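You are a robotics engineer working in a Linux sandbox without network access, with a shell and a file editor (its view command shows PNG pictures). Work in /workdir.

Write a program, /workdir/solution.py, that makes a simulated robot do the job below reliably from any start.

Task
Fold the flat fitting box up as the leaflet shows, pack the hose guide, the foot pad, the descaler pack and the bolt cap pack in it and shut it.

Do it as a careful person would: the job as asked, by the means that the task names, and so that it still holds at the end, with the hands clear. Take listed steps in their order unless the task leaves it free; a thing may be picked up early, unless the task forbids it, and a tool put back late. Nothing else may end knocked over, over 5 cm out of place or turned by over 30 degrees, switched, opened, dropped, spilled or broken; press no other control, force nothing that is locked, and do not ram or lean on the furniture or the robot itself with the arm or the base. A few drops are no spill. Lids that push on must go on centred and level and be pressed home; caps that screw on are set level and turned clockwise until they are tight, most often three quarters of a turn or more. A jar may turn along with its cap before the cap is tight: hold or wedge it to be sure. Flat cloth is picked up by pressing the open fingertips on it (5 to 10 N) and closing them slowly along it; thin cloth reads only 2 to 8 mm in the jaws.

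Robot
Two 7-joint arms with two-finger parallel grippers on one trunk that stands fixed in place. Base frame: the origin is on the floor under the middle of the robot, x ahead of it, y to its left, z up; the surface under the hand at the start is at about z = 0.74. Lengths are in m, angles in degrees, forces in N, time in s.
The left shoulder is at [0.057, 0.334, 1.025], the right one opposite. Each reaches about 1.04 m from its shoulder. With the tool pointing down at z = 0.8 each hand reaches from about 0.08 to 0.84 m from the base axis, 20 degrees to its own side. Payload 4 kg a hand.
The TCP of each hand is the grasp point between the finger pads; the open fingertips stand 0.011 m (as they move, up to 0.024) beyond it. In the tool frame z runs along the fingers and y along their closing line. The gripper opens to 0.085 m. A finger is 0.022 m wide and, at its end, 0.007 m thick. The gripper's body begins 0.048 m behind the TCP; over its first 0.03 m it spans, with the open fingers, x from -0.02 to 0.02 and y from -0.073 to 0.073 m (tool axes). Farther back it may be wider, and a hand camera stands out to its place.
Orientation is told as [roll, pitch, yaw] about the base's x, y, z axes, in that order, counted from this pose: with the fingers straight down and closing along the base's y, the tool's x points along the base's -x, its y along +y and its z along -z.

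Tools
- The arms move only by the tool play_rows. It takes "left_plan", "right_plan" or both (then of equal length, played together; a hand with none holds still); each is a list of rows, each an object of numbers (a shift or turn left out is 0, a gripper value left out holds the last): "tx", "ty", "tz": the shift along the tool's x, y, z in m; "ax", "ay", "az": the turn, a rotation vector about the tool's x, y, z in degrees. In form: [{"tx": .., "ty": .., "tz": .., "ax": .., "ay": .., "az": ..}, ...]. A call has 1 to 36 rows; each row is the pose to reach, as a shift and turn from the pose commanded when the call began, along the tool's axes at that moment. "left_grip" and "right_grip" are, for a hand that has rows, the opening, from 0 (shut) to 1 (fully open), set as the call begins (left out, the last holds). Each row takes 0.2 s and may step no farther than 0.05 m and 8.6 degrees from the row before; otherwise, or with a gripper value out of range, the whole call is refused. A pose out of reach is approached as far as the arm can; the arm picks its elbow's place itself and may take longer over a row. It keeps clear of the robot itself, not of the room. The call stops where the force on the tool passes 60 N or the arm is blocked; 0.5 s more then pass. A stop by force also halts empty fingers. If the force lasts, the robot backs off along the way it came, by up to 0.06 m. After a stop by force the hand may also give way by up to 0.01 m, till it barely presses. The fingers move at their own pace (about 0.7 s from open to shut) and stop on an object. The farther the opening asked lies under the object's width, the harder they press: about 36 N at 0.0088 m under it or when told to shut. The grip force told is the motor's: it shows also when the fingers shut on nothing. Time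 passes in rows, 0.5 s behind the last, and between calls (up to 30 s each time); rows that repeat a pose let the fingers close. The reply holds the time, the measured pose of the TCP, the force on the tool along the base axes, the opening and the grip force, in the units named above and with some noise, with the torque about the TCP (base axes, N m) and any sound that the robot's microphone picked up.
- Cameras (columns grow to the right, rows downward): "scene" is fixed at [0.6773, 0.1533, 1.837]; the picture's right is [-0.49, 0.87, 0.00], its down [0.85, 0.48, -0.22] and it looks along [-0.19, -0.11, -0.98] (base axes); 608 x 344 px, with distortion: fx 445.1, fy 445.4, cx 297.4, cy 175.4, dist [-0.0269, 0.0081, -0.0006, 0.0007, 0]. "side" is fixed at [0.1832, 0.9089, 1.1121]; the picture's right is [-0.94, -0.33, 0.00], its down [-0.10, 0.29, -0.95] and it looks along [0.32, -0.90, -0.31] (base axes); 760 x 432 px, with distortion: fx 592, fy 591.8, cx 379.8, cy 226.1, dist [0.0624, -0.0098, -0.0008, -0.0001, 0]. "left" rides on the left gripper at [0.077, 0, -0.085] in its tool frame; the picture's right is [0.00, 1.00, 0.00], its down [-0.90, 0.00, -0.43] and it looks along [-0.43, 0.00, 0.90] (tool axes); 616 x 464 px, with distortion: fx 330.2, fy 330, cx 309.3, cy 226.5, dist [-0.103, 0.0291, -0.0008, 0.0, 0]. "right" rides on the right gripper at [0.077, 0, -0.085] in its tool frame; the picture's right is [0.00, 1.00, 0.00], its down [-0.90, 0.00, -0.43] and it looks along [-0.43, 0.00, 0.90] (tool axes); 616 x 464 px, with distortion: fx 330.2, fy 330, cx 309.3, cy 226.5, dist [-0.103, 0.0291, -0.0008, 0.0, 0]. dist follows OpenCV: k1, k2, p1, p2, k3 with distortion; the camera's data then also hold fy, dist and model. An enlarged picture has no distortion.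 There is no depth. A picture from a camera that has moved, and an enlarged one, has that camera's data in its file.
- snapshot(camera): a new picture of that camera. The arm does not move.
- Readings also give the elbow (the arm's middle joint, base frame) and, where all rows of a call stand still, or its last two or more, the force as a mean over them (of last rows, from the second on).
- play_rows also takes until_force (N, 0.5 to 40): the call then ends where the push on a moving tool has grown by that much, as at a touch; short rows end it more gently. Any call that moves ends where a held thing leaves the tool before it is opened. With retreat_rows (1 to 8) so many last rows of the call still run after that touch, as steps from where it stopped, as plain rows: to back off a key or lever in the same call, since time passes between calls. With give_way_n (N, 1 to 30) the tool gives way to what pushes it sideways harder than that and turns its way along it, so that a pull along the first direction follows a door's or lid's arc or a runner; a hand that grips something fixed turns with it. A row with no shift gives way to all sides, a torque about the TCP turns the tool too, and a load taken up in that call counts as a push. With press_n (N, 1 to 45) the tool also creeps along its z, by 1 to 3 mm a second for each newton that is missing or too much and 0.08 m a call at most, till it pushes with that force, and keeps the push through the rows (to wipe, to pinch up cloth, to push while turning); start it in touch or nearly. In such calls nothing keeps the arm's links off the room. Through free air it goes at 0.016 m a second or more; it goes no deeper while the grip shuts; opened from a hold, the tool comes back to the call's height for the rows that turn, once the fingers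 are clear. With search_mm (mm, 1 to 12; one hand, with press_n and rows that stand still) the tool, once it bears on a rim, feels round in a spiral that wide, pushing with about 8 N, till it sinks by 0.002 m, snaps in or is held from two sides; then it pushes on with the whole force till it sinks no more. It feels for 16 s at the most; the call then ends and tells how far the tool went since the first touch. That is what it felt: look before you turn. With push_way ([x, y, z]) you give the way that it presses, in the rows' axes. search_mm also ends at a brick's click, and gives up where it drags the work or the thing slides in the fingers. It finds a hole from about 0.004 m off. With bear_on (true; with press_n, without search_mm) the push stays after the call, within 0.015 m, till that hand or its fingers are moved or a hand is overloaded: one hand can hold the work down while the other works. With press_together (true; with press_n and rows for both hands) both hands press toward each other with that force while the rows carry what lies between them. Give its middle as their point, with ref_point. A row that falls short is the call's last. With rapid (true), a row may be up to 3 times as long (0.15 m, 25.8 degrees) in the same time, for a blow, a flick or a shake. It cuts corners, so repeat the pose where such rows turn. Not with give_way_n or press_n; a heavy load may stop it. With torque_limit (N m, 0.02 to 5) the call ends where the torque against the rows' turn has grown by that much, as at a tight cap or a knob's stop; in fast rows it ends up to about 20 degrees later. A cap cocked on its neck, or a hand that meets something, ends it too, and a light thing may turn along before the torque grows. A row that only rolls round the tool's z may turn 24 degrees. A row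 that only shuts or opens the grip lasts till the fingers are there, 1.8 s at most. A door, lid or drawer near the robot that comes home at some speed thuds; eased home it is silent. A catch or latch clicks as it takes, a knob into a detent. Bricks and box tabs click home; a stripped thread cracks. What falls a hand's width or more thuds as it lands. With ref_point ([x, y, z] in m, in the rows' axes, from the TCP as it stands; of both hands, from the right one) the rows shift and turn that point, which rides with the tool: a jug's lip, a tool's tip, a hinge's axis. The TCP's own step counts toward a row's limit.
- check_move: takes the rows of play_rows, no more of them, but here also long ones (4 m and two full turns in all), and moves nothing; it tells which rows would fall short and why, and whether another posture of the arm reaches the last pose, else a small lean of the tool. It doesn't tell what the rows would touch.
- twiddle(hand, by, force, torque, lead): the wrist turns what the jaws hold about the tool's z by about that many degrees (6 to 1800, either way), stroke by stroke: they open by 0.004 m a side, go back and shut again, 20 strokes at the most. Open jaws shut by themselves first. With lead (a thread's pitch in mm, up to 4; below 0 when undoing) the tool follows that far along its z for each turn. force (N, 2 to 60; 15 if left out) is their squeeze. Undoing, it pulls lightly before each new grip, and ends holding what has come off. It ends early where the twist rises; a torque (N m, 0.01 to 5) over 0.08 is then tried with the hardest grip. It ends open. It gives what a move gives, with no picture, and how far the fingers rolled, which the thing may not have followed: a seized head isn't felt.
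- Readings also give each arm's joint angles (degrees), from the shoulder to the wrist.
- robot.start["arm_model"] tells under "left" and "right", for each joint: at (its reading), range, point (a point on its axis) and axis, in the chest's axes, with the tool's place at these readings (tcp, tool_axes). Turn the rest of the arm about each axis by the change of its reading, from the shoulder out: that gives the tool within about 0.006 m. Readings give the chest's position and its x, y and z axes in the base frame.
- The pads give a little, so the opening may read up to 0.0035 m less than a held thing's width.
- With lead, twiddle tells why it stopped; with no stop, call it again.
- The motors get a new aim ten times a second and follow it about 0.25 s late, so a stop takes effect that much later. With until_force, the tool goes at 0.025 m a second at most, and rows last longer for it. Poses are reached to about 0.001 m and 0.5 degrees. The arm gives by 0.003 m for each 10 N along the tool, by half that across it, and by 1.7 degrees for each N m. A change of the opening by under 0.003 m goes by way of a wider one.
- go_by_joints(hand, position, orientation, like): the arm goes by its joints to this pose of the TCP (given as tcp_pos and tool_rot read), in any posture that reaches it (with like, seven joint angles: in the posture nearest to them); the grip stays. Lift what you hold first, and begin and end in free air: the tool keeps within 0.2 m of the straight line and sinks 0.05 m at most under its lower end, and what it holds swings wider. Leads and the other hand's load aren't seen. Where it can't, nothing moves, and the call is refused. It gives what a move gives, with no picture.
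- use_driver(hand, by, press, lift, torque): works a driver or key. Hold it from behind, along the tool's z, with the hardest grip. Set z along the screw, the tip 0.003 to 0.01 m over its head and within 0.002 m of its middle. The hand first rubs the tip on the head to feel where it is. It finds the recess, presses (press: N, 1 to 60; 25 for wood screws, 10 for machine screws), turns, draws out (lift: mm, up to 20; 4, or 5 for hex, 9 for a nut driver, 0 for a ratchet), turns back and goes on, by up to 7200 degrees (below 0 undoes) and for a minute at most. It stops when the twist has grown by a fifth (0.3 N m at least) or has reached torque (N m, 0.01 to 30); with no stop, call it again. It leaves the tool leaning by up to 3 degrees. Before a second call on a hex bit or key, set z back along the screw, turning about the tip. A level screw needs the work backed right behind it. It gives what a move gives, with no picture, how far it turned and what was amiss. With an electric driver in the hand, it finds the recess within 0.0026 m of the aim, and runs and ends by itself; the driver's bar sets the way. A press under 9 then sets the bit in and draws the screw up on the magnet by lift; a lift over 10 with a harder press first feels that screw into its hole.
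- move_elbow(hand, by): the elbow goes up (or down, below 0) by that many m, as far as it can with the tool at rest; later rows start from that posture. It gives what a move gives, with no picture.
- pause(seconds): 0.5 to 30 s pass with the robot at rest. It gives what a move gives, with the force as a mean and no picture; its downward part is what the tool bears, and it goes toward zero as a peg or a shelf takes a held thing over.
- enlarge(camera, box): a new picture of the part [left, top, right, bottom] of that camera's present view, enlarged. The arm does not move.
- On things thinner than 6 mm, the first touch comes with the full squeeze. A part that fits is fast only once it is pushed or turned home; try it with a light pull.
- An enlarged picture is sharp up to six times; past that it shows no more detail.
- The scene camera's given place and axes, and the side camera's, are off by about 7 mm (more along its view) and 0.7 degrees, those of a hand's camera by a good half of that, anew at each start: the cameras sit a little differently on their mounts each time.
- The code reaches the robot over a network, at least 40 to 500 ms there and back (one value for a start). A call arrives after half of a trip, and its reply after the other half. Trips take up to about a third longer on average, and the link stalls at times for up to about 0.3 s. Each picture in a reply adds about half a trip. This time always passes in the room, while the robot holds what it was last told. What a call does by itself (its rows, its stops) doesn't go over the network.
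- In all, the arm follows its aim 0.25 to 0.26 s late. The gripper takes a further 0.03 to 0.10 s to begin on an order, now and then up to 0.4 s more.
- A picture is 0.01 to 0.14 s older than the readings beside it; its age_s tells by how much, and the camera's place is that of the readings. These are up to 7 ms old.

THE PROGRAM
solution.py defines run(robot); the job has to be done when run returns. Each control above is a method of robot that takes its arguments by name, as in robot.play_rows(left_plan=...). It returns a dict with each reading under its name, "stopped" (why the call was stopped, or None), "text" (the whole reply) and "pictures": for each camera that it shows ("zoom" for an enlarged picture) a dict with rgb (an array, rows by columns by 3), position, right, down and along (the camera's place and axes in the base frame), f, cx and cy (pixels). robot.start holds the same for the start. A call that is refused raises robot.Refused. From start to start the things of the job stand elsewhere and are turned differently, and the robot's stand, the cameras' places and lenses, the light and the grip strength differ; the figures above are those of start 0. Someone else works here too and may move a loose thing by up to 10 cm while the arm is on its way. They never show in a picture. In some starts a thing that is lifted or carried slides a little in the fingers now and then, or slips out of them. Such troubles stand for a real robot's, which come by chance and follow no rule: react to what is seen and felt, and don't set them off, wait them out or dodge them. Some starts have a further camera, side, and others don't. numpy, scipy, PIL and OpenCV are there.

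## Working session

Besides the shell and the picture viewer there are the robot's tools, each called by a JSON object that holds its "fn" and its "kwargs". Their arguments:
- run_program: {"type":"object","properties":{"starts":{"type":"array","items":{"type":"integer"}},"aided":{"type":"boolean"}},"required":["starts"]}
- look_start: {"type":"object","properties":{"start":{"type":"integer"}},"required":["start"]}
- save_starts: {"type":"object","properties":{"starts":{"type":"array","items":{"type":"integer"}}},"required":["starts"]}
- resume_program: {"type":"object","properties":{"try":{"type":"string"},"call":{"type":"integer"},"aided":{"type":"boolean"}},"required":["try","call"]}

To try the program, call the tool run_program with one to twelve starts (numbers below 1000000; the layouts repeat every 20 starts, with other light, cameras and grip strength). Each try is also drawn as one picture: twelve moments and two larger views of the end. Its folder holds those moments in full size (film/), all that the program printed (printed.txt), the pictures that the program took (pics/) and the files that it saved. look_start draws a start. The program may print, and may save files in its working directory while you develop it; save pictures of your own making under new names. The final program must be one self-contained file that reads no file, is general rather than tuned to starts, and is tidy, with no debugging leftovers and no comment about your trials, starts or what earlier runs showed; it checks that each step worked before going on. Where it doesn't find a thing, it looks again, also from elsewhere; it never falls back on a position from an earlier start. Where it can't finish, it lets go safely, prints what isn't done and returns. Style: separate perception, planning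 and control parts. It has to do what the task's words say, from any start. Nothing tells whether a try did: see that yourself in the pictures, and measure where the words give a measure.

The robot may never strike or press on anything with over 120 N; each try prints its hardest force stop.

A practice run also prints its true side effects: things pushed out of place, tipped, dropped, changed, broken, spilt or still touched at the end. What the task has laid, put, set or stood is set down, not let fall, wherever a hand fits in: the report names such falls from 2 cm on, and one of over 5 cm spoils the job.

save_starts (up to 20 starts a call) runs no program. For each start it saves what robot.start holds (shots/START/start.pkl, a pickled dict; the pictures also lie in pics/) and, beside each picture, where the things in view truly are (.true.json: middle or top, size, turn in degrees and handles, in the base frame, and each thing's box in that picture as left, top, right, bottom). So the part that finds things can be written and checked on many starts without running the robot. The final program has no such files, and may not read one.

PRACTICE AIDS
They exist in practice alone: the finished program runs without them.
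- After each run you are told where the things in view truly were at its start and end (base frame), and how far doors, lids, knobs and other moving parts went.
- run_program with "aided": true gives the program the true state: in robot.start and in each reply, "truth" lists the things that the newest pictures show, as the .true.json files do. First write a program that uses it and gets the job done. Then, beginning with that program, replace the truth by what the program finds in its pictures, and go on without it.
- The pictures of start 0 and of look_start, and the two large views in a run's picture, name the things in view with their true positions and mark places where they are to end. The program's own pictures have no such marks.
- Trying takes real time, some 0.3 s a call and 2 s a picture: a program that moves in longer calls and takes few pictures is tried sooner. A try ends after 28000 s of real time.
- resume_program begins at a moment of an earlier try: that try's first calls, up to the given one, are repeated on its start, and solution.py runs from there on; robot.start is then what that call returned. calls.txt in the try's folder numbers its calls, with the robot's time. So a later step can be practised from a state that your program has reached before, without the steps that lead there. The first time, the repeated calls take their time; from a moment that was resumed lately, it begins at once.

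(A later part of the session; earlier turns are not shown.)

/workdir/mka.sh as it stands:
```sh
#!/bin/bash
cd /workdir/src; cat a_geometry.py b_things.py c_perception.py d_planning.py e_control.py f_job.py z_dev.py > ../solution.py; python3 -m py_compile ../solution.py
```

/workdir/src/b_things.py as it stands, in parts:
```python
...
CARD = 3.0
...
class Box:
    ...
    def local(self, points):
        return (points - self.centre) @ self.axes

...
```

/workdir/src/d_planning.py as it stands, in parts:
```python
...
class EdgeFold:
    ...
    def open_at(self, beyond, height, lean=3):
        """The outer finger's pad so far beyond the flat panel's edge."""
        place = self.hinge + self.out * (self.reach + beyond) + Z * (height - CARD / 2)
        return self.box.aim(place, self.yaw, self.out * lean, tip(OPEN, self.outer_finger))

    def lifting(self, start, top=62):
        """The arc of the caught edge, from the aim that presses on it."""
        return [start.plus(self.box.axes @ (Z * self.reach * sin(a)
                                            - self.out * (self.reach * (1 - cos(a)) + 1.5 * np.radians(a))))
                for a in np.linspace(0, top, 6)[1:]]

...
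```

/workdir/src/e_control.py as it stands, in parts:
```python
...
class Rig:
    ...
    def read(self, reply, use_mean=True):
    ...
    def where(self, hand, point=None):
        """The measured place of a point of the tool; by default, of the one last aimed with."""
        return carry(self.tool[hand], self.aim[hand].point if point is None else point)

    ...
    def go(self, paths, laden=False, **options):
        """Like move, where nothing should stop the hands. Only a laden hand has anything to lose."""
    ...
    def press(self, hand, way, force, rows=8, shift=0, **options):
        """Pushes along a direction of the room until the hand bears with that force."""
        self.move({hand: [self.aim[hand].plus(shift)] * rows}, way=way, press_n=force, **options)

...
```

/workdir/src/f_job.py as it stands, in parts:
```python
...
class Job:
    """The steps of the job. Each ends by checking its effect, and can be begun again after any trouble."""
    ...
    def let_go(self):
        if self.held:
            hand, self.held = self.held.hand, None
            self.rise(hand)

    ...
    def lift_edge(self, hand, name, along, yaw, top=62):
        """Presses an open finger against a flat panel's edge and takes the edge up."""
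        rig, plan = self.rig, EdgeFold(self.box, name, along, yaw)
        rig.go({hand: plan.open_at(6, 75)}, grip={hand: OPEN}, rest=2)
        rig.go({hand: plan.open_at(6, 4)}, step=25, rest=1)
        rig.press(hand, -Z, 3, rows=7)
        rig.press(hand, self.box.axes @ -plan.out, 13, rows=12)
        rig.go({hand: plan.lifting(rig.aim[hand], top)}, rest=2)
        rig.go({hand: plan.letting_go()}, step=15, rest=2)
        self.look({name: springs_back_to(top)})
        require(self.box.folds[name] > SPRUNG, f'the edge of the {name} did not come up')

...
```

```bash
cd /workdir; cat src/c_perception.py
```

```text
# ======================================================================== perception

SCENE = 'scene'
TYPICAL_TINT = 0.37     # log of red over blue on the card; the board is bluer by TINT_SPAN
TINT_SPAN = 0.5


def limbs_of(tool, opening, elbow, shoulder):
    """Balls, as rows of a middle and a radius, that cover one arm."""
    end, half = tip(opening)[2], opening / 2
    hand = [(0, 0, -65, 38), (0, 0, -105, 45), (0, 0, -140, 48), (77, 0, -85, 34), (55, 0, -165, 52)]
    for side in (1, -1):
        hand += [(0, side * y, z, radius) for y, z, radius in (
            (half + 4, end - 7, 15), (half + 5, end - 22, 16), (half + 7, end - 37, 18), (half + 18, end - 52, 22),
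            (half / 2 + 38, -48, 25), (48, -72, 26))]
    hand = np.array(hand, float)
    joints = [carry(tool, -Z * 170), carry(tool, -Z * WRIST_TO_TCP), elbow, shoulder]
    arm = np.vstack([np.linspace(a, b, 11) for a, b in zip(joints, joints[1:])])
    return np.vstack([np.c_[carry(tool, hand[:, :3]), hand[:, 3]], np.c_[arm, np.full(len(arm), 60.0)]])


class Camera:
    """What has been learnt about a camera: the error of its mount (a shift and a turn), and its colour cast."""

    def __init__(self, shift_doubt, turn_doubt):
        self.doubt = np.r_[shift_doubt * vec(1, 1, 1.8), turn_doubt * vec(1, 1, 1)]
        self.error, self.tint = np.zeros(6), TYPICAL_TINT


class View:
    """A picture without distortion, with the limbs that may hide things in it."""

    def __init__(self, camera, picture, place, limbs):
        self.camera, self.limbs = camera, limbs
        self.given = frame(np.c_[picture['right'], picture['down'], picture['along']], place)
        self.focus, self.middle = vec(picture['f'], picture.get('fy', picture['f'])), vec(picture['cx'], picture['cy'])
        lens = np.vstack([np.c_[np.diag(self.focus), self.middle], Z])
        rgb = cv2.undistort(picture['rgb'], lens, np.array(picture.get('dist', np.zeros(5)), float))
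        self.logs = np.log(cv2.GaussianBlur(rgb.astype(np.float32), (0, 0), 0.7) + 6)

    @property
    def pose(self):
        return self.given @ frame(turn(self.camera.error[3:]), self.camera.error[:3])

    def pixels(self, points):
        local = carry(np.linalg.inv(self.pose), points)
        return local[..., :2] / np.maximum(local[..., 2:], 1e-3) * self.focus + self.middle

    def read(self, points):
        """The logs of red, green and blue at a table of points; not a number outside the picture."""
        pixels = np.clip(self.pixels(points), -9, 9999).astype(np.float32)
        return cv2.remap(self.logs, pixels, None, cv2.INTER_LINEAR, borderValue=(np.nan,) * 3)

    def cardness(self, logs):
        """From 0 for the board's colour to 1 for the card's."""
        return np.clip(1 + (logs[..., 0] - logs[..., 2] - self.camera.tint) / TINT_SPAN, 0, 1)

    def clear(self, points):
        """Which of these points no arm hides."""
        eye = self.pose[:3, 3]
        balls = self.limbs[length(self.limbs[:, :3] - eye, axis=1) > self.limbs[:, 3] + 3]
        distance = length(points - eye, axis=1, keepdims=True)
        along = (points - eye) / distance @ (balls[:, :3] - eye).T
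        miss = np.sum((balls[:, :3] - eye) ** 2, axis=1) - along ** 2
        return ~np.any((miss < balls[:, 3] ** 2) & (along > 0) & (along < distance + balls[:, 3]), axis=1)


# ------------------------------------------------------------------------ the box

Edges = namedtuple('Edges', 'index place along out free')


class BoxModel:
    """The edges of all panels, and which of them bound the box as a camera sees it."""
    CORNER = vec(-150, -340)

    def __init__(self):
        rims = [rim_of(panel.outline, 7) for panel in PANELS.values()]
        point, out = (np.vstack(column) for column in zip(*rims))
        self.panel = np.tile(np.concatenate([np.full(len(rim[0]), k) for k, rim in enumerate(rims)]), 2)
        self.point, self.out = np.vstack([point, point + Z * CARD]), np.vstack([out, out])
        self.face = np.repeat([-Z, Z], len(point), axis=0)
        self.masks = np.zeros((len(PANELS), 540, 300), np.uint8)
        for mask, panel in zip(self.masks, PANELS.values()):
            cv2.fillPoly(mask, [np.round(panel.outline - self.CORNER).astype(np.int32)], 1)

    def places(self, frames, index):
        frames = frames[self.panel[index]]
        return np.einsum('nij,nj->ni', frames[:, :3, :3], self.point[index]) + frames[:, :3, 3]

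    def first_hit(self, frames, eye, points):
        """For the rays through some points: the panel met first, or -1, and how far behind the point."""
        rays = points - eye
        first, share = np.full(len(points), -1), np.full(len(points), np.inf)
        for k, (panel_frame, mask) in enumerate(zip(frames, self.masks)):
            origin, ways = (eye - panel_frame[:3, 3]) @ panel_frame[:3, :3], rays @ panel_frame[:3, :3]
            for face in (0, CARD):
                at = (face - origin[2]) / np.where(np.abs(ways[:, 2]) < 1e-6, 1e-6, ways[:, 2])
                cell = np.clip(origin[:2] + at[:, None] * ways[:, :2] - self.CORNER + 0.5, 0, (299, 539)).astype(int)
                nearer = (mask[cell[:, 1], cell[:, 0]] > 0) & (at > 0) & (at < share)
                first[nearer], share[nearer] = k, at[nearer]
        return first, (share - 1) * length(rays, axis=1)

    def edges(self, box, view):
        """The contours that show in a view; `free` ones have the board behind them, the others card."""
        frames, eye = box.frames(), view.pose[:3, 3]
        place = self.places(frames, slice(None))
        out, face = (np.einsum('nij,nj->ni', frames[self.panel, :3, :3], way) for way in (self.out, self.face))
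        index = np.flatnonzero((np.sum(out * (eye - place), axis=1) * np.sum(face * (eye - place), axis=1) < 0)
                               & np.isfinite(view.read(place[None])[0, :, 0]))
        place, out, face = place[index], out[index], face[index]
        along = np.cross(face, out)
        across = np.cross(along, place - eye)
        across *= np.sign(np.sum(across * (out + face), axis=1, keepdims=True)) / length(across, axis=1, keepdims=True)
        behind, depth = self.first_hit(frames, eye, np.vstack([place + 1.5 * across, place + 5 * across]))
        (behind, farther), depth = behind.reshape(2, -1), depth[:len(index)]
        free = (behind < 0) & (farther < 0)
        on_card = (behind >= 0) & (farther >= 0) & (depth > 7)
        keep = (free | on_card) & view.clear(place) & view.clear(place + 4 * across)
        return Edges(index[keep], place[keep], along[keep], across[keep], free[keep])


def edge_search(view, edges, reach):
    """How far outside each expected edge the picture shows one, and how clearly."""
    if not len(edges.index):
        return np.zeros(0), np.zeros(0)
    offsets = np.arange(-reach, reach + 0.01, 0.5)
    half = np.maximum(1.0, 1.4 * length(edges.place - view.pose[:3, 3], axis=1) / view.focus[0])[:, None]
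    inner, outer = (view.read(edges.place[:, None] + (offsets + side * half)[..., None] * edges.out[:, None])
                    for side in (-1, 1))
    card_in, card_out = view.cardness(inner), view.cardness(outer)
    shade = np.tanh(np.abs(inner - outer)[..., 1] / 0.4) * np.minimum(card_in, card_out)
    clarity = np.nan_to_num(np.where(edges.free[:, None], np.tanh(1.5 * (card_in - card_out)), shade))
    best = np.argmax(clarity * (1 - 0.3 * (offsets / reach) ** 2), axis=1)
    return offsets[best], clarity[np.arange(len(best)), best]


class BoxFinder:
    """Fits the box's place and folds to the edges in some views."""
    FAINT = 0.35

    def __init__(self):
        self.model = BoxModel()

    def evidence(self, box, views):
        """Positive where the pictures show the edges that this box would have, negative where they don't."""
        total = 0.0
        for view in views:
            edges = self.model.edges(box, view)
            clarity = edge_search(view, edges, 2.0)[1]
            total += np.sum(np.where(edges.free, clarity - self.FAINT, 0.5 * (clarity - self.FAINT)))
        return total

    def agreement(self, box, views):
        """The share of the box's outline against the board that the pictures bear out."""
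        found = []
        for view in views:
            edges = self.model.edges(box, view)
            found += list(edge_search(view, edges, 2.5)[1][edges.free] > self.FAINT)
        return np.sum(found) / max(len(found), 40)

    def search_place(self, box, views, reach, spacing, turns):
        """The best of a grid of places round the given one, by the colours on both sides of the outline."""
        steps = np.arange(-reach, reach + 1, spacing)
        shifts = np.array([(x, y, 0) for x in steps for y in steps], float)
        scores = np.zeros((len(turns), len(shifts)))
        for view in views:
            edges = self.model.edges(box, view)
            place, out = edges.place[edges.free][::2], edges.out[edges.free][::2]
            for score, angle in zip(scores, turns if len(place) else ()):
                spin = turn_about(box.centre, Z * angle)
                inner, outer = (view.cardness(view.read(carry(spin, place + side * spacing * out) + shifts[:, None]))
                                for side in (-0.8, 0.8))
                score += np.nansum(inner - outer, axis=1)
        angle, shift = np.unravel_index(np.argmax(scores), scores.shape)
        return Box(box.centre + shifts[shift], box.yaw + turns[angle], box.folds)

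    def search_fold(self, box, views, name):
        """The best angle for one panel, with a slight liking for the one expected."""
        def score(angle):
            return self.evidence(box.folded({name: angle}), views) - np.log1p(((angle - box.folds[name]) / 8) ** 2)

        step = {'back': 1.0, 'lid': 1.25, 'front': 2.0}.get(name, 3.5)
        return box.folded({name: max(np.arange(-70 if 'ear' in name else 0, 118, step), key=score)})

    def follow(self, box, views, loose):
        """The box near where it is expected, with its loose panels searched for in turn."""
        box = self.refine(box, views, reaches=(8, 4))
        for name in loose:
            box = self.search_fold(box, views, name)
        return self.refine(box, views, loose, reaches=(6, 3, 2))

    def refine(self, box, views, loose=(), cameras=(), height_doubt=0.01, reaches=(8, 5, 3, 2)):
        """Least squares on the edges found. With cameras, also fits the errors of their mounts.

        Panels that aren't loose may give a little in the fit, but keep their angles.
        """
        names = list(PANELS)[1:]
        expected = np.r_[box.centre, box.yaw, [box.folds[name] for name in names], np.zeros(6 * len(cameras))]
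        doubt = np.concatenate([(15, 15, height_doubt, 4), [10 if name in loose else 1.5 for name in names],
                                *(camera.doubt for camera in cameras)])
        state = np.r_[expected[:4 + len(names)], np.ravel([camera.error for camera in cameras])]

        def adopt(values):
            for camera, error in zip(cameras, values[4 + len(names):].reshape(-1, 6)):
                camera.error = error
            return Box(values[:3], values[3], {**box.folds, **dict(zip(names, values[4:]))})

        for reach in reaches:
            sightings = [self._sightings(adopt(state), view, reach) for view in views]
            trust = np.concatenate([sighting[2] for sighting in sightings])

            def misses(values):
                frames = adopt(values).frames()
                return np.concatenate([np.sum(carry(np.linalg.inv(view.pose), self.model.places(frames, index))
                                              * normal, axis=1) for view, (index, normal, _) in zip(views, sightings)])

            miss = misses(state)
            slope = np.array([misses(state + 0.01 * unit) - miss for unit in np.eye(len(state))]).T / 0.01
            change = np.zeros(len(state))
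            for scale in reach * vec(1, 0.6, 0.4, 0.4):
                weight = trust / (1 + ((miss + slope @ change) / scale) ** 2) ** 2
                change = np.linalg.solve(slope.T * weight @ slope + np.diag(doubt ** -2),
                                         (expected - state) / doubt ** 2 - slope.T @ (weight * miss))
            state = state + change
        fitted = adopt(state)
        return Box(fitted.centre, fitted.yaw, {**box.folds, **{name: fitted.folds[name] for name in loose}})

    def _sightings(self, box, view, reach):
        """The edges found, each with the plane through it and the camera, and its weight."""
        edges = self.model.edges(box, view)
        offset, clarity = edge_search(view, edges, reach)
        pose = view.pose
        rays = edges.place + offset[:, None] * edges.out - pose[:3, 3]
        normal = np.cross(edges.along, rays) @ pose[:3, :3]
        blur = 1.5 + 1.5 * length(rays, axis=1) / view.focus[0]
        trust = (clarity > self.FAINT) * clarity * np.where(edges.free, 1, 0.25) / blur ** 2
        return edges.index, normal / length(normal, axis=1, keepdims=True), trust


# ------------------------------------------------------------------------ the parts

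def colour_likeness(colour, logs, cardness):
    """From -1 to 1: how much each place of a picture has a part's colour."""
    red, green, blue = np.moveaxis(logs, -1, 0)
    greenness = np.clip((green - np.maximum(red, blue) - 0.1) / 0.25, 0, 1)
    blueness = np.clip((blue - red - 0.4) / 0.4, 0, 1)
    darkness = np.clip((np.log(60) - logs.max(axis=-1)) / 0.35, 0, 1)
    glare = np.clip((green - np.log(190)) / 0.15, 0, 1)
    return {'green': np.maximum(2 * greenness - 1, glare - 1), 'blue': np.maximum(2 * blueness - 1, glare - 1),
            'black': 2 * darkness - 1,
            'grey': -np.maximum.reduce([greenness, blueness, darkness / 4, glare, 2 * cardness - 1])}[colour]


class TopView:
    """What some views show of a level plane: the directions of its edges, and its colours."""

    def __init__(self, views, middle, reach, cell):
        self.cell = cell
        xs, ys = (np.arange(-half, half + 0.1, cell) for half in np.broadcast_to(reach, 2))
        self.points = middle + np.stack([*np.meshgrid(xs, ys), np.zeros((len(ys), len(xs)))], axis=-1)
        self.layers = []
        for view in views:
            logs, sparse = view.read(self.points), self.points[::4, ::4]
            clear = view.clear(sparse.reshape(-1, 3)).reshape(sparse.shape[:2]).astype(np.uint8)
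            shown = np.isfinite(logs[..., 0]) & (cv2.resize(clear, (len(xs), len(ys))) > 0)
            shown = cv2.erode(shown.astype(np.uint8), np.ones((5, 5)))
            logs = np.nan_to_num(logs)
            smooth = cv2.GaussianBlur(logs, (0, 0), 0.8)
            dx, dy = (cv2.Sobel(smooth, -1, *order, scale=1 / 8) for order in ((1, 0), (0, 1)))
            edge = np.stack([np.mean(dx * dx - dy * dy, axis=-1), np.mean(2 * dx * dy, axis=-1)], axis=-1)
            edge /= np.mean(dx * dx + dy * dy, axis=-1, keepdims=True) + 0.025 ** 2
            self.layers.append((shown, edge, logs, view.cardness(logs)))

    def find(self, part, yaw_step, least):
        """Where the part's top fits best, or None if it nowhere scores as much as `least`."""
        shown = sum(layer[0] for layer in self.layers)
        edge = sum(layer[0][..., None] * layer[1] for layer in self.layers)
        colour = sum(layer[0] * colour_likeness(part.colour, *layer[2:]) for layer in self.layers)
        picture = np.dstack([edge, shown, colour]).astype(np.float32)
        radius = int(36 / self.cell) + 6
        best = None
        for yaw in np.arange(0, part.period, yaw_step):
            scores = cv2.matchTemplate(picture, self._pattern(part, yaw, radius), cv2.TM_CCORR)
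            _, score, _, (column, row) = cv2.minMaxLoc(scores)
            if score > least:
                least, best = score, Spot(self.points[row + radius, column + radius] - Z * PART_HEIGHT, yaw)
        return best

    def _pattern(self, part, yaw, radius):
        """Rewards edges along the outline and the colour within it; an outline in plain view without edges costs."""
        outline = part.outline @ turn(Z * yaw)[:2, :2].T / self.cell + radius
        points, out = rim_of(outline, 0.5)
        pattern = np.zeros((2 * radius + 1, 2 * radius + 1, 4), np.float32)
        angle = 2 * bearing(out[:, 1], out[:, 0])
        columns, rows = np.round(points[:, :2]).astype(int).T
        np.add.at(pattern, (rows, columns), np.c_[cos(angle), sin(angle), -0.3 + 0 * angle, 0 * angle] / len(angle))
        inside = cv2.fillPoly(np.zeros(pattern.shape[:2], np.uint8), [np.round(outline).astype(np.int32)], 1)
        pattern[..., 3] = 0.5 * inside / inside.sum()
        return pattern


# ------------------------------------------------------------------------ the cameras together

class Eyes:
    """Takes pictures, and finds the box and the parts in them."""
    SURE, LOST = 0.8, 0.5

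    def __init__(self, robot, arms):
        self.robot, self.arms, self.finder = robot, arms, BoxFinder()
        self.cameras = {LEFT: Camera(3, 0.4), RIGHT: Camera(3, 0.4), SCENE: Camera(6, 0.7)}
        pictures = robot.start['pictures']
        self.mount = {hand: carry(np.linalg.inv(arms.tool[hand]), 1000 * np.array(pictures[hand]['position']))
                      for hand in HANDS}
        self.first_views = [self._view(name, pictures[name]) for name in (SCENE, *HANDS)]

    def _view(self, name, picture):
        arms = self.arms
        place = 1000 * np.array(picture['position']) if name == SCENE else carry(arms.tool[name], self.mount[name])
        limbs = [limbs_of(arms.tool[hand], arms.opening[hand], arms.elbow[hand], arms.shoulder[hand]) for hand in HANDS]
        return View(self.cameras[name], picture, place, np.vstack(limbs))

    def snapshots(self, *names):
        return [self._view(name, self.robot.snapshot(camera=name)['pictures'][name]) for name in names]

    def close_up(self, points):
        """The scene camera's view, enlarged round some points."""
        whole = self.first_views[0]
        pixels, size = whole.pixels(points), vec(*whole.logs.shape[1::-1])
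        corners = np.r_[np.clip(pixels.min(axis=0) - 15, 0, size - 60), np.clip(pixels.max(axis=0) + 15, 60, size)]
        picture = self.robot.enlarge(camera=SCENE, box=[int(value) for value in corners])['pictures']['zoom']
        return [self._view(SCENE, picture)]

    def views_of(self, box):
        return self.snapshots(*HANDS) + self.close_up(box.rim())

    def find_blank(self, views):
        """The flat blank, anywhere in front of the robot, or None."""
        box = self.finder.search_place(Box((520, 50, 745), 0), views, 280, 14, np.arange(-40, 41, 5))
        box = self.finder.refine(box, views, cameras=self.cameras.values(), height_doubt=10, reaches=(16, 12, 8, 5, 3))
        return box if self.finder.agreement(box, views) > self.LOST else None

    def calibrate(self, box, views, height_doubt):
        """Fits the cameras' mounts and colour casts on the flat blank, which all views must show in one place."""
        box = self.finder.refine(box, views, cameras=self.cameras.values(), height_doubt=height_doubt,
                                 reaches=(14, 10, 6, 4, 3, 2, 2))
        if min(self.finder.agreement(box, views[k:k + 3]) for k in range(0, len(views), 3)) < self.SURE:
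            raise Trouble('the pictures of the blank disagree')
        card = box.world([(u, v, CARD) for u in range(-70, 71, 20) for v in range(-270, 181, 20)])
        for camera in self.cameras.values():
            logs = np.vstack([view.read(card[None])[0][view.clear(card)] for view in views if view.camera is camera])
            if np.isfinite(logs).any():
                camera.tint = np.nanmedian(logs[:, 0] - logs[:, 2])
        return box

    def track(self, box, views, loose):
        """The box as the views show it; where they don't bear it out, it is searched for farther afield."""
        finder = self.finder
        found = finder.follow(box, views, loose)
        if finder.agreement(found, views) < self.SURE:
            views = views + self.snapshots(SCENE)
            moved = finder.search_place(found, views, 140, 10, np.arange(-40, 41, 5))
            moved = finder.follow(finder.refine(moved, views, reaches=(14, 10)), views, loose)
            found = max(found, moved, key=lambda option: finder.evidence(option, views))
        if finder.agreement(found, views) < self.LOST:
            raise Trouble('the box does not look as it should')
        return found

    def find_parts(self, names, views, box):
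        """Roughly where these parts lie anywhere round the box; None for those not seen."""
        top = TopView(views, box.world((20, -60, PART_HEIGHT)), (320, 620), 1.5)
        return {name: top.find(PARTS[name], 8, 0.3) for name in names}

    def find_part(self, name, hand, near, box, reach):
        """Where a part lies, as seen from a hand that hovers near it, or None."""
        near = box.world((*box.local(near)[:2], CARD if box.surrounds(near) else 0))
        views = self.snapshots(hand) + self.close_up(near + reach * np.array([X, Y, -X, -Y]))
        return TopView(views, near + Z * PART_HEIGHT, reach + 42, 1.0).find(PARTS[name], 4, 0.2)
```

```bash
cd /workdir; ls runs | tail -8; cut -c1-190 runs/043_start38/log.txt | head -70
```

```text
040_start2
040_start8
041_start10
041_start12
041_start3
042_start10
042_start38
043_start38
=== step 7 roll the front wall after call 125
126 219s roll_front:1310 | l [-1.1 197.4 125.3] F[0.1 -0.9 0.3] w0
127 220s lift_edge:1226 | l [-0.5 197. 76.4] F[0.2 0.1 -0.2] w85
128 222s lift_edge:1227 | l [-1.1 197.3 3.8] F[0.4 -1.9 3.9] w86
129 224s lift_edge:1228 | l [-1.1 197.5 3.7] F[-0. -2. 2.7] w86
130 227s lift_edge:1229 | l [-1.6 133.7 3.7] F[-0. -0.3 0. ] w85
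131 229s lift_edge:1230 | l [-1.9 100.7 48.9] F[0.1 -0.1 0. ] w85
132 232s lift_edge:1231 | l [-0.2 199.4 75.8] F[-0.1 -0.1 0.3] w85
  LOOK 0 lift_edge:1232 [438.8 63.4 749.4] 3.9 ag 1.00 inner=0 | err [-0.2 0.4 0.4] -0.1 tilt 0 inner=0
PRINT Trouble in "roll the front wall": the edge of the inner did not come up
136 235s withdraw:1214 | l [-2.1 198.1 76.5] F[0.1 -0. 0.1] w85
137 237s withdraw:1216 | l [-2.3 203. 165.5] F[-0.3 -0.1 0.5] w85
138 238s withdraw:1214 | r [-2.5 -33.6 5.5] F[0.2 -0.2 0.3] w0
139 241s withdraw:1216 | r [-3.8 -86.4 131.6] F[-0.5 -0.1 0.5] w0
140 244s view_from:1137 | l [0.3 111.3 240.4] F[0.1 -0.3 0.3] w85 | r [-0.4 -272.5 240.3] F[0. -0.3 0.3] w0
  LOOK 1 look_afresh:1141 [438.2 63.1 749.4] 4.1 ag 1.00 front=1 inner=-0 ridge=-0 | err [0.2 0.1 0.4] 0.1 tilt 0 front=0 ridge=-0 inner=0
144 252s hold:1180 | r [1. -32.4 126. ] F[0.2 0.3 -0.2] w0 | l [61.5 129.8 125.7] F[-0. 0.1 -0.2] w85
  LOOK 2 hold:1181 [437.6 63.3 749.4] 4.1 ag 1.00 | err [-0.4 0.3 0.4] 0.1 tilt 0 
148 255s hold:1184 | r [-0.9 -35.6 12.6] F[-0.1 0.4 0.5] w0
149 257s hold:1186 | r [-0.1 -35.5 3. ] F[-9.4 -9.3 38.3] w0
150 258s hold:1187 | r [-0. -35.4 3.1] F[-0.1 0.7 40. ] w0
  LOOK 3 hold:1188 [437.8 63.6 749.4] 4.3 ag 1.00 | err [-0.2 -0.4 0.4] 0.3 tilt 0 
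154 264s roll_front:1310 | l [-2.2 197.5 124.2] F[-0.2 0.1 -1. ] w85
155 266s lift_edge:1226 | l [-2. 197.5 73.4] F[-0.1 0. -0.4] w85
156 268s lift_edge:1227 | l [0.9 197.4 5.3] F[0.1 -0.8 -0.5] w85
157 270s lift_edge:1228 | l [0.9 196.8 0. ] F[-0.3 -0.3 4.2] w86
158 273s lift_edge:1229 | l [1.2 191.2 -0. ] F[0.4 12.9 4.6] w86
159 275s lift_edge:1230 | l [1.1 153.1 49.2] F[-0.7 5.9 10.9] w86
160 277s lift_edge:1231 | l [-1.1 200.2 76.1] F[-0.1 0.2 -0.1] w85
  LOOK 4 lift_edge:1232 [438.8 63.2 749.4] 4.0 ag 1.00 inner=32 | err [0.8 0.2 0.4] -0.0 tilt 0 inner=31
164 281s roll_front:1314 | l [53.8 221.4 66.3] F[0.1 0.2 0. ] w0
165 282s roll_front:1315 | l [51.9 188.7 10. ] F[0.4 0.8 -0.8] w0
166 285s roll_front:1316 | l [51.4 96.3 97.2] F[-0.8 1.9 0.1] w0
167 286s roll_front:1318 | l [51.6 78.6 96.2] F[-0.5 1.8 0.6] w46
168 288s roll_front:1319 | l [52.2 46.7 43.7] F[0.6 -3.6 6. ] w47
169 290s roll_front:1323 | l [52.2 69.4 37.3] F[-2.5 -4.9 16.5] w40
170 291s roll_front:1323 | l [52.3 68.8 34.1] F[-1.7 -6.8 16.6] w38
     >> stopped in row 2 (left hand): the held thing left the tool; the commanded pose is now the measured one
171 292s roll_front:1323 | l [51.5 72.5 24.8] F[0.3 1. -0.4] w21
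172 294s roll_front:1323 | l [51.8 73.7 24.9] F[-1.3 -3.7 0.6] w18
173 296s roll_front:1323 | l [51.7 75.6 24.9] F[-1. -3. 0.1] w15
174 299s press_tabs_home:1341 | l [53.3 78.5 16.3] F[-2.1 2.9 13.4] w9
175 300s rise:1200 | r [-1.7 -36.3 24.7] F[-0. -0. 0.] w0
176 302s rise:1201 | r [-1.1 -36.8 123.8] F[0.1 0.6 -0.2] w0
177 305s press_tabs_home:1345 | r [-50.1 75.5 69. ] F[0.5 0.2 -0.6] w0
178 306s press_tabs_home:1348 | r [-49.2 75.9 60.1] F[-2.4 -4.7 16.7] w0
     >> heard: click, click
179 308s press_tabs_home:1348 | r [-49.3 76.1 58.1] F[-3.3 -7.1 24.2] w0
180 310s press_tabs_home:1348 | r [-48.6 76.4 56.5] F[-6.4 -10.3 34.3] w0
181 312s press_tabs_home:1348 | r [-48.4 77.2 56.1] F[-7.2 -13.1 45.6] w0
182 314s rise:1200 | r [-48.1 77. 75.4] F[-0.2 -0.5 0.3] w0
183 315s rise:1201 | r [-48.1 77.2 126.6] F[-0.6 0.2 -1.5] w0
184 317s roll_front:1326 | l [54.5 78.2 14.4] F[-0.1 0.1 0.4] w10
185 319s roll_front:1327 | l [54.5 78.1 14.4] F[-0.1 0.1 -0. ] w30
186 321s roll_front:1329 | l [55.4 78.1 119.5] F[-0.2 0. 0.4] w30 | r [-80.2 -119.1 124.2] F[-0.2 -0.7 0.1] w0
  LOOK 5 roll_front:1331 [438.3 64.1 749.4] 3.6 ag 1.00 front=89 | err [-0.7 0.1 0.4] -0.4 tilt 0 front=90
```

```bash
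cd /workdir; for r in 041_start10 041_start12 041_start3 042_start10 042_start38 040_start2 040_start8; do echo "## $r"; grep -A9 -E "w4[5-8]$" runs/$r/log.txt | grep -E "roll_front|>>" | head -8 | cut -c1-130; done
```

```text
## 041_start10
135 241s roll_front:802 | l [51.3 78. 95.8] F[0.6 1.6 0.4] w46
136 243s roll_front:803 | l [52.2 46.7 42.5] F[-0.8 -2.5 3.5] w47
  LOOK 19 roll_front : [456. 211.] -1 tilt 0 front=83 ridge=14 inner=115 fs=90 ffe=89
140 246s roll_front:806 | l [52.4 71.2 28.6] F[-1.1 -6.6 6.8] w35
141 248s roll_front:806 | l [52.4 72. 25.3] F[-0.7 -5.8 3.2] w24
142 250s roll_front:806 | l [52.1 73.7 25.3] F[-0.7 -5.8 2.9] w18
143 252s roll_front:806 | l [52.1 75.4 25.2] F[-0.7 -4.3 0.8] w14
144 254s roll_front:808 | l [55.3 78.5 8. ] F[-4.1 1.2 27.8] w9
## 041_start12
134 237s roll_front:802 | l [53.9 75.4 94.5] F[-0.4 1.4 0.7] w45
135 240s roll_front:803 | l [53.1 46.3 39.8] F[-0.1 -2.4 3.2] w46
  LOOK 19 roll_front : [568.  72.] -3 tilt 0 front=85 ridge=14 inner=117 fs=89 ffe=89
139 243s roll_front:806 | l [53.2 73.4 25.8] F[1.1 -2.8 1.5] w35
140 245s roll_front:806 | l [52.8 71.9 23.5] F[-0.4 -5.7 2.3] w24
141 247s roll_front:806 | l [52.8 74.8 23.3] F[0. -4.2 3.6] w17
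142 249s roll_front:806 | l [52.9 77.8 23. ] F[0.2 -2.2 3.2] w12
143 252s roll_front:808 | l [54.4 79.1 18.2] F[-10.7 4.1 32.3] w9
## 041_start3
135 229s roll_front:802 | l [52.7 74.3 95.1] F[0.3 1.8 1.5] w47
136 232s roll_front:803 | l [52.9 45.8 41.3] F[0.5 -1.6 3.1] w47
  LOOK 19 roll_front : [525. 106.] 1 tilt 0 front=86 ridge=14 inner=115 ffe=89
140 234s roll_front:806 | l [52.9 72. 28.5] F[0.9 -2.6 2.1] w34
141 236s roll_front:806 | l [52.7 70.7 25.6] F[0.5 -4.6 2.6] w24
142 238s roll_front:806 | l [53. 74.5 25.1] F[-1.1 -2.7 5.7] w17
143 240s roll_front:806 | l [52.8 77.1 25.1] F[-0.7 -0.9 4.2] w11
144 242s roll_front:808 | l [53.1 77.8 23.6] F[-10.3 4.3 35. ] w9
## 042_start10
140 278s roll_front:1317 | l [52.6 77.4 95.6] F[0.8 1.7 0.4] w46
141 281s roll_front:1318 | l [52.2 45.8 41.1] F[1.3 -2.5 3. ] w47
142 282s roll_front:1322 | l [51.5 70.2 28.4] F[1.9 -3.6 2.5] w34
143 284s roll_front:1322 | l [51.2 71.5 25.6] F[0.4 -3.4 3.8] w23
144 286s roll_front:1322 | l [51.4 73.8 25.3] F[-0.5 -3.4 6.7] w18
145 288s roll_front:1322 | l [51.2 75.3 25. ] F[0.6 -3.1 2.8] w15
     >> stopped in row 1 (left hand): the force on the tool changed by as much as was asked; the commanded pose now lies on the ro
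## 042_start38
139 242s roll_front:1317 | l [52.2 76.9 94.6] F[-0.5 1.7 0.6] w46
140 244s roll_front:1318 | l [53.3 46.4 42.2] F[0.2 -3. 3.7] w47
     >> stopped in row 4 (left hand): the held thing left the tool; the commanded pose is now the measured one
141 246s roll_front:1322 | l [53.5 68.1 33.2] F[-2.1 -6.4 10.9] w36
     >> stopped in row 3 (left hand): the held thing left the tool; the commanded pose is now the measured one
142 247s roll_front:1322 | l [52.4 69.8 37.1] F[1. -3. 2.7] w35
     >> stopped in row 1 (left hand): the force on the tool changed by as much as was asked; the commanded pose now lies on the ro
166 286s roll_front:1317 | l [51. 58. 77.] F[0.2 0.8 1.9] w46
## 040_start2
132 199s roll_front:799 | l [53. 201.9 98.4] F[0.2 0.4 0. ] w46
133 203s roll_front:800 | l [50.8 46.2 39.5] F[0.4 0.5 -0. ] w46
134 205s roll_front:802 | l [52.2 74.6 28.6] F[-0.1 -0.3 0. ] w35
135 206s roll_front:802 | l [52.1 75.7 25.3] F[0.1 0.1 0. ] w22
136 208s roll_front:802 | l [52.1 76.7 24. ] F[0. 0.3 -0. ] w12
137 209s roll_front:802 | l [52.4 78.1 23.7] F[2.6 -0.3 -0.1] w3
138 211s roll_front:804 | l [50.6 77.7 18.8] F[-17.2 3.8 35.5] w3
141 217s roll_front:808 | r [-63.2 38.5 107.9] F[-0.7 0.6 -0.6] w0 SHORT 57 5
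## 040_start8
130 191s roll_front:799 | l [51.3 199.8 99.1] F[-0.1 0.4 0.3] w46
131 195s roll_front:800 | l [51.8 49.5 38.9] F[-0. -0.1 -0.1] w46
132 197s roll_front:802 | l [51.8 75.5 26.6] F[0.1 -0.2 0.2] w34
133 198s roll_front:802 | l [51.8 76.4 23.7] F[0.1 0.2 0.1] w22
134 200s roll_front:802 | l [51.9 77.1 23.2] F[0.1 0.2 0.1] w12
135 201s roll_front:802 | l [52.1 77.5 23.3] F[0.7 -2.7 -0.2] w3
136 203s roll_front:804 | l [50.1 77.4 18.1] F[-14.3 5.7 35.4] w3
139 209s roll_front:808 | r [-50.7 75.1 67.9] F[0.7 -0.3 -0.7] w0
```

```bash
cd /workdir; for r in 042_start10 042_start38; do echo "## $r"; grep -E "LOOK.*(fold_ear|fold_edge|lift_edge)" runs/$r/log.txt | cut -c1-190; done; for r in 041_start10 041_start12 041_start3; do echo "## $r"; grep -E "LOOK 1[5-8]" runs/$r/log.txt | cut -c1-190; done
```

```text
## 042_start10
  LOOK 8 lift_edge:1228 [454.5 209.5 749.3] -2.4 ag 1.00 fs=32 | err [0.5 -0.5 0.3] -0.4 tilt 0 fs=32
  LOOK 9 fold_edge:1262 [454.5 209.5 749.3] -2.2 ag 1.00 fs=94 ffe=-44 fbe=-43 | err [-0.5 -0.5 0.3] -0.2 tilt 0 fs=94 ffe=-43 fbe=-43
  LOOK 12 lift_edge:1228 [452.2 204.1 749.3] -1.9 ag 0.99 ns=35 | err [0.2 0.1 0.3] 0.1 tilt 0 ns=34
  LOOK 13 fold_edge:1262 [452.8 204.3 749.3] -1.7 ag 0.99 ns=96 nfe=-43 nbe=-43 | err [-0.2 -0.7 0.3] 0.3 tilt 0 ns=94 nfe=-43 nbe=-43
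  LOOK 14 fold_ear:1297 [452.7 205.2 749.3] -1.9 ag 1.00 ns=89 nbe=91 | err [-0.3 0.2 0.3] 0.1 tilt 0 ns=89 nbe=94
  LOOK 15 fold_ear:1297 [452.9 204.6 749.3] -1.9 ag 1.00 fs=87 fbe=91 | err [-0.1 -0.4 0.3] 0.1 tilt 0 fs=86 fbe=93
  LOOK 18 fold_ear:1297 [451.6 208.1 749.3] -1.4 ag 1.00 fs=88 ffe=84 | err [-0.4 0.1 0.3] -0.4 tilt 0 fs=86 ffe=85
  LOOK 19 fold_ear:1297 [451.4 208.2 749.3] -1.3 ag 1.00 ns=86 nfe=87 | err [-0.6 0.2 0.3] -0.3 tilt 0 ns=89 nfe=86
  LOOK 20 lift_edge:1228 [452.7 207.6 749.3] -1.5 ag 0.98 inner=32 | err [0.7 0.6 0.3] -0.5 tilt 0 inner=30
  LOOK 24 lift_edge:1228 [450.8 206.7 749.3] -2.1 ag 1.00 fw=26 | err [-0.2 0.7 0.3] -0.1 tilt 0 fw=28
  LOOK 25 fold_edge:1262 [451.3 206.7 749.3] -2.4 ag 1.00 fw=88 | err [0.3 0.7 0.3] -0.4 tilt 0 fw=88
  LOOK 26 lift_edge:1228 [451.4 206.8 749.3] -1.6 ag 1.00 nw=33 | err [0.4 -0.2 0.3] 0.4 tilt 0 nw=34
  LOOK 27 fold_edge:1262 [451.2 206.3 749.3] -1.5 ag 1.00 nw=91 | err [0.2 -0.7 0.3] 0.5 tilt 0 nw=90
  LOOK 28 lift_edge:1228 [450.8 207.5 749.3] -1.4 ag 1.00 flap=36 | err [-0.2 -0.5 0.3] 0.6 tilt 0 flap=36
  LOOK 29 fold_edge:1262 [450.7 207.5 749.3] -1.4 ag 0.99 flap=59 | err [-0.3 -0.5 0.3] 0.6 tilt 0 flap=58
## 042_start38
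  LOOK 8 lift_edge:1228 [438.6 60.8 749.4] 3.1 ag 1.00 fs=31 | err [-0.4 -0.2 0.4] 0.1 tilt 0 fs=32
  LOOK 9 fold_edge:1262 [438.5 60.7 749.4] 3.2 ag 1.00 fs=94 ffe=-44 fbe=-42 | err [-0.5 -0.3 0.4] 0.2 tilt 0 fs=94 ffe=-43 fbe=-43
  LOOK 12 lift_edge:1228 [438.4 59.1 749.4] 3.4 ag 0.98 ns=34 | err [0.4 0.1 0.4] 0.4 tilt 0 ns=33
  LOOK 13 fold_edge:1262 [438.9 60. 749.4] 3.8 ag 0.97 ns=94 nfe=-43 nbe=-42 | err [-0.1 0. 0.4] -0.2 tilt 0 ns=93 nfe=-42 nbe=-42
  LOOK 14 fold_ear:1297 [438.1 60.9 749.4] 3.6 ag 0.99 ns=86 nbe=93 | err [-0.9 0.9 0.4] -0.4 tilt 0 ns=88 nbe=93
  LOOK 15 fold_ear:1297 [438.3 59.9 749.4] 3.7 ag 0.99 fs=87 fbe=96 | err [0.3 -0.1 0.4] -0.3 tilt 0 fs=86 fbe=95
  LOOK 18 fold_ear:1297 [437.9 62.9 749.4] 4.0 ag 1.00 fs=87 ffe=83 | err [-0.1 -0.1 0.4] 0.0 tilt 0 fs=86 ffe=84
  LOOK 19 fold_ear:1297 [437.8 62.8 749.4] 4.1 ag 1.00 ns=86 nfe=87 | err [-0.2 -0.2 0.4] 0.1 tilt 0 ns=87 nfe=86
  LOOK 20 lift_edge:1228 [439. 63.2 749.4] 3.9 ag 1.00 inner=32 | err [-0. 1.2 0.4] -0.1 tilt 0 inner=30
## 041_start10
  LOOK 15 fold_ear far front ear: [455. 211.] -2 tilt 0 ffe=87
  LOOK 16 fold_ear near front ear: [456. 211.] -1 tilt 0 nfe=85
  LOOK 17 lift_edge inner: [456. 211.] -1 tilt 0 ridge=3 inner=30
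  LOOK 18 roll_front : [456. 211.] -1 tilt 0 front=53 ridge=12 inner=54
## 041_start12
  LOOK 15 fold_ear far front ear: [567.  73.] -3 tilt 0 ffe=86
  LOOK 16 fold_ear near front ear: [567.  73.] -3 tilt 0 nfe=86
  LOOK 17 lift_edge inner: [568.  72.] -3 tilt 0 ridge=3 inner=33
  LOOK 18 roll_front : [568.  72.] -3 tilt 0 front=56 ridge=10 inner=54
## 041_start3
  LOOK 15 fold_ear far front ear: [524. 106.] 1 tilt 0 fs=86 ffe=85
  LOOK 16 fold_ear near front ear: [524. 106.] 1 tilt 0 nfe=87
  LOOK 17 lift_edge inner: [525. 105.] 1 tilt 0 ridge=2 inner=31
  LOOK 18 roll_front : [525. 106.] 1 tilt 0 front=57 ridge=10 inner=53
```

```bash
cd /workdir; python3 - <<'E'
import re
p='src/f_job.py'; s=open(p).read()
s=s.replace("""        rig.press(hand, -Z, 3, rows=7)
        rig.press(hand, self.box.axes @ -plan.out, 13, rows=12)
""","""        rig.press(hand, -Z, 3, rows=7)
        if self.box.local(rig.where(hand))[2] > CARD / 2:
            rig.go({hand: plan.making_room()}, step=15, rest=1)
            rig.press(hand, -Z, 3, rows=7)
        rig.press(hand, self.box.axes @ -plan.out, 13, rows=12)
""")
open(p,'w').write(s)
p='src/d_planning.py'; s=open(p).read()
s=s.replace("""    def lifting(self, start, top=62):""","""    def making_room(self):
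        \"\"\"Nudges off a part that lies so close to the edge that the finger doesn't get down.\"\"\"
        return [self.open_at(0, 8), self.open_at(16, 8), self.open_at(8, 4)]

    def lifting(self, start, top=62):""")
open(p,'w').write(s)
E
cat > hack.py <<'E'
_p=Job.press_tabs_home; _n=[0]
def _q(s):
    _n[0]+=1
    if _n[0]==1: s.let_go(); return False
    return _p(s)
Job.press_tabs_home=_q
E
./mka.sh; cat resume.txt
```

```text
042_start38 7 7
```

{"fn": "resume_program", "kwargs": {"try": "042_start38", "call": 125, "aided": true}}

```text
start 38: the program ran to its end; ended at 385 s after 101 calls; force stops 0; side effects: none; picture: runs/044_start38/film.png
truly, at the start (base frame, m): flat fitting box middle [0.44, 0.061, 0.75], turned -178.0 degrees; hose guide middle [0.409, 0.297, 0.757], turned 141.0 degrees; flat fitting box inside top [0.44, 0.059, 0.752], turned -178.0 degrees; foot pad middle [0.33, 0.402, 0.757], turned 122.0 degrees; descaler pack middle [0.417, -0.439, 0.757], turned 119.0 degrees; bolt cap pack middle [0.37, -0.353, 0.757], turned 125.0 degrees; flat fitting box lid flap middle [0.453, -0.249, 0.75], turned to 0.0 degrees (shut 90.0, open 0.0); flat fitting box lid middle [0.449, -0.15, 0.75], turned to 0.0 degrees (shut 90.0, open 0.0); flat fitting box left lid wing middle [0.554, -0.149, 0.75], turned to 0.0 degrees (shut 90.0, open 0.0); flat fitting box inner wall middle [0.432, 0.228, 0.75], turned to -0.0 degrees (shut 90.0, open 0.0); flat fitting box wall top middle [0.434, 0.199, 0.75], turned to -0.0 degrees (shut 90.0, open 0.0); flat fitting box left front ear middle [0.55, 0.173, 0.75], turned to -0.0 degrees (shut 90.0, open 0.0); flat fitting box front wall middle [0.435, 0.169, 0.75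], turned to -0.0 degrees (shut 90.0, open 0.0); flat fitting box right lid wing middle [0.344, -0.158, 0.75], turned to 0.0 degrees (shut 90.0, open 0.0); flat fitting box back wall middle [0.444, -0.047, 0.75], turned to -0.0 degrees (shut 90.0, open 0.0); flat fitting box left back ear middle [0.56, -0.042, 0.75], turned to 0.0 degrees (shut 90.0, open 0.0)
truly, at the end (base frame, m): flat fitting box middle [0.44, 0.065, 0.75], turned -177.0 degrees; hose guide middle [0.404, 0.313, 0.757], turned 143.0 degrees; flat fitting box inside top [0.44, 0.064, 0.752], turned -177.0 degrees; foot pad middle [0.33, 0.402, 0.757], turned 122.0 degrees; descaler pack middle [0.417, -0.439, 0.757], turned 119.0 degrees; bolt cap pack middle [0.37, -0.353, 0.757], turned 125.0 degrees; flat fitting box wall top middle [0.435, 0.144, 0.803], turned to 93.3 degrees (shut 90.0, open 0.0); flat fitting box left front ear middle [0.495, 0.147, 0.777], turned to 89.6 degrees (shut 90.0, open 0.0); flat fitting box right back ear middle [0.385, -0.015, 0.777], turned to 92.8 degrees (shut 90.0, open 0.0); flat fitting box front wall middle [0.435, 0.147, 0.777], turned to 89.5 degrees (shut 90.0, open 0.0); flat fitting box inner wall middle [0.435, 0.14, 0.777], turned to 85.9 degrees (shut 90.0, open 0.0); flat fitting box left side middle [0.529, 0.071, 0.777], turned to 90.0 degrees (shut 90.0, open 0.0); flat fitting box right front ear middle [0.376, 0.14, 0.777], turned to 89.6 degrees (shut 90.0, open 0.0); flat fitting box back wall middle [0.446, -0.043, 0.751], turned to 0.1 degrees (shut 90.0, open 0.0); flat fitting box right side middle [0.351, 0.06, 0.777], turned to 90.8 degrees (shut 90.0, open 0.0); flat fitting box right lid wing middle [0.348, -0.155, 0.751],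 turned to 0.0 degrees (shut 90.0, open 0.0)
truly, parts that move: flat fitting box lid flap turns from 90 (shut) to 0 (open) degrees: 0 at the start, 0 to 0 on the way, 0 at the end; flat fitting box lid turns from 90 (shut) to 0 (open) degrees: 0 at the start, -0.3 to 0 on the way, -0.3 at the end; flat fitting box left lid wing turns from 90 (shut) to 0 (open) degrees: 0 at the start, 0 to 0 on the way, 0 at the end; flat fitting box inner wall turns from 90 (shut) to 0 (open) degrees: -0 at the start, -0 to 138.6 on the way, 85.9 at the end; flat fitting box wall top turns from 90 (shut) to 0 (open) degrees: -0 at the start, -0 to 95 on the way, 93.3 at the end; flat fitting box left front ear turns from 90 (shut) to 0 (open) degrees: -0 at the start, -0 to 90.1 on the way, 89.6 at the end; flat fitting box front wall turns from 90 (shut) to 0 (open) degrees: -0 at the start, -0.1 to 90.6 on the way, 89.5 at the end; flat fitting box right lid wing turns from 90 (shut) to 0 (open) degrees: 0 at the start, 0 to 0 on the way, 0 at the end
Trouble in "roll the front wall": the front wall sprang open
Trouble in "roll the front wall": the rolled wall is not between the fingers
```

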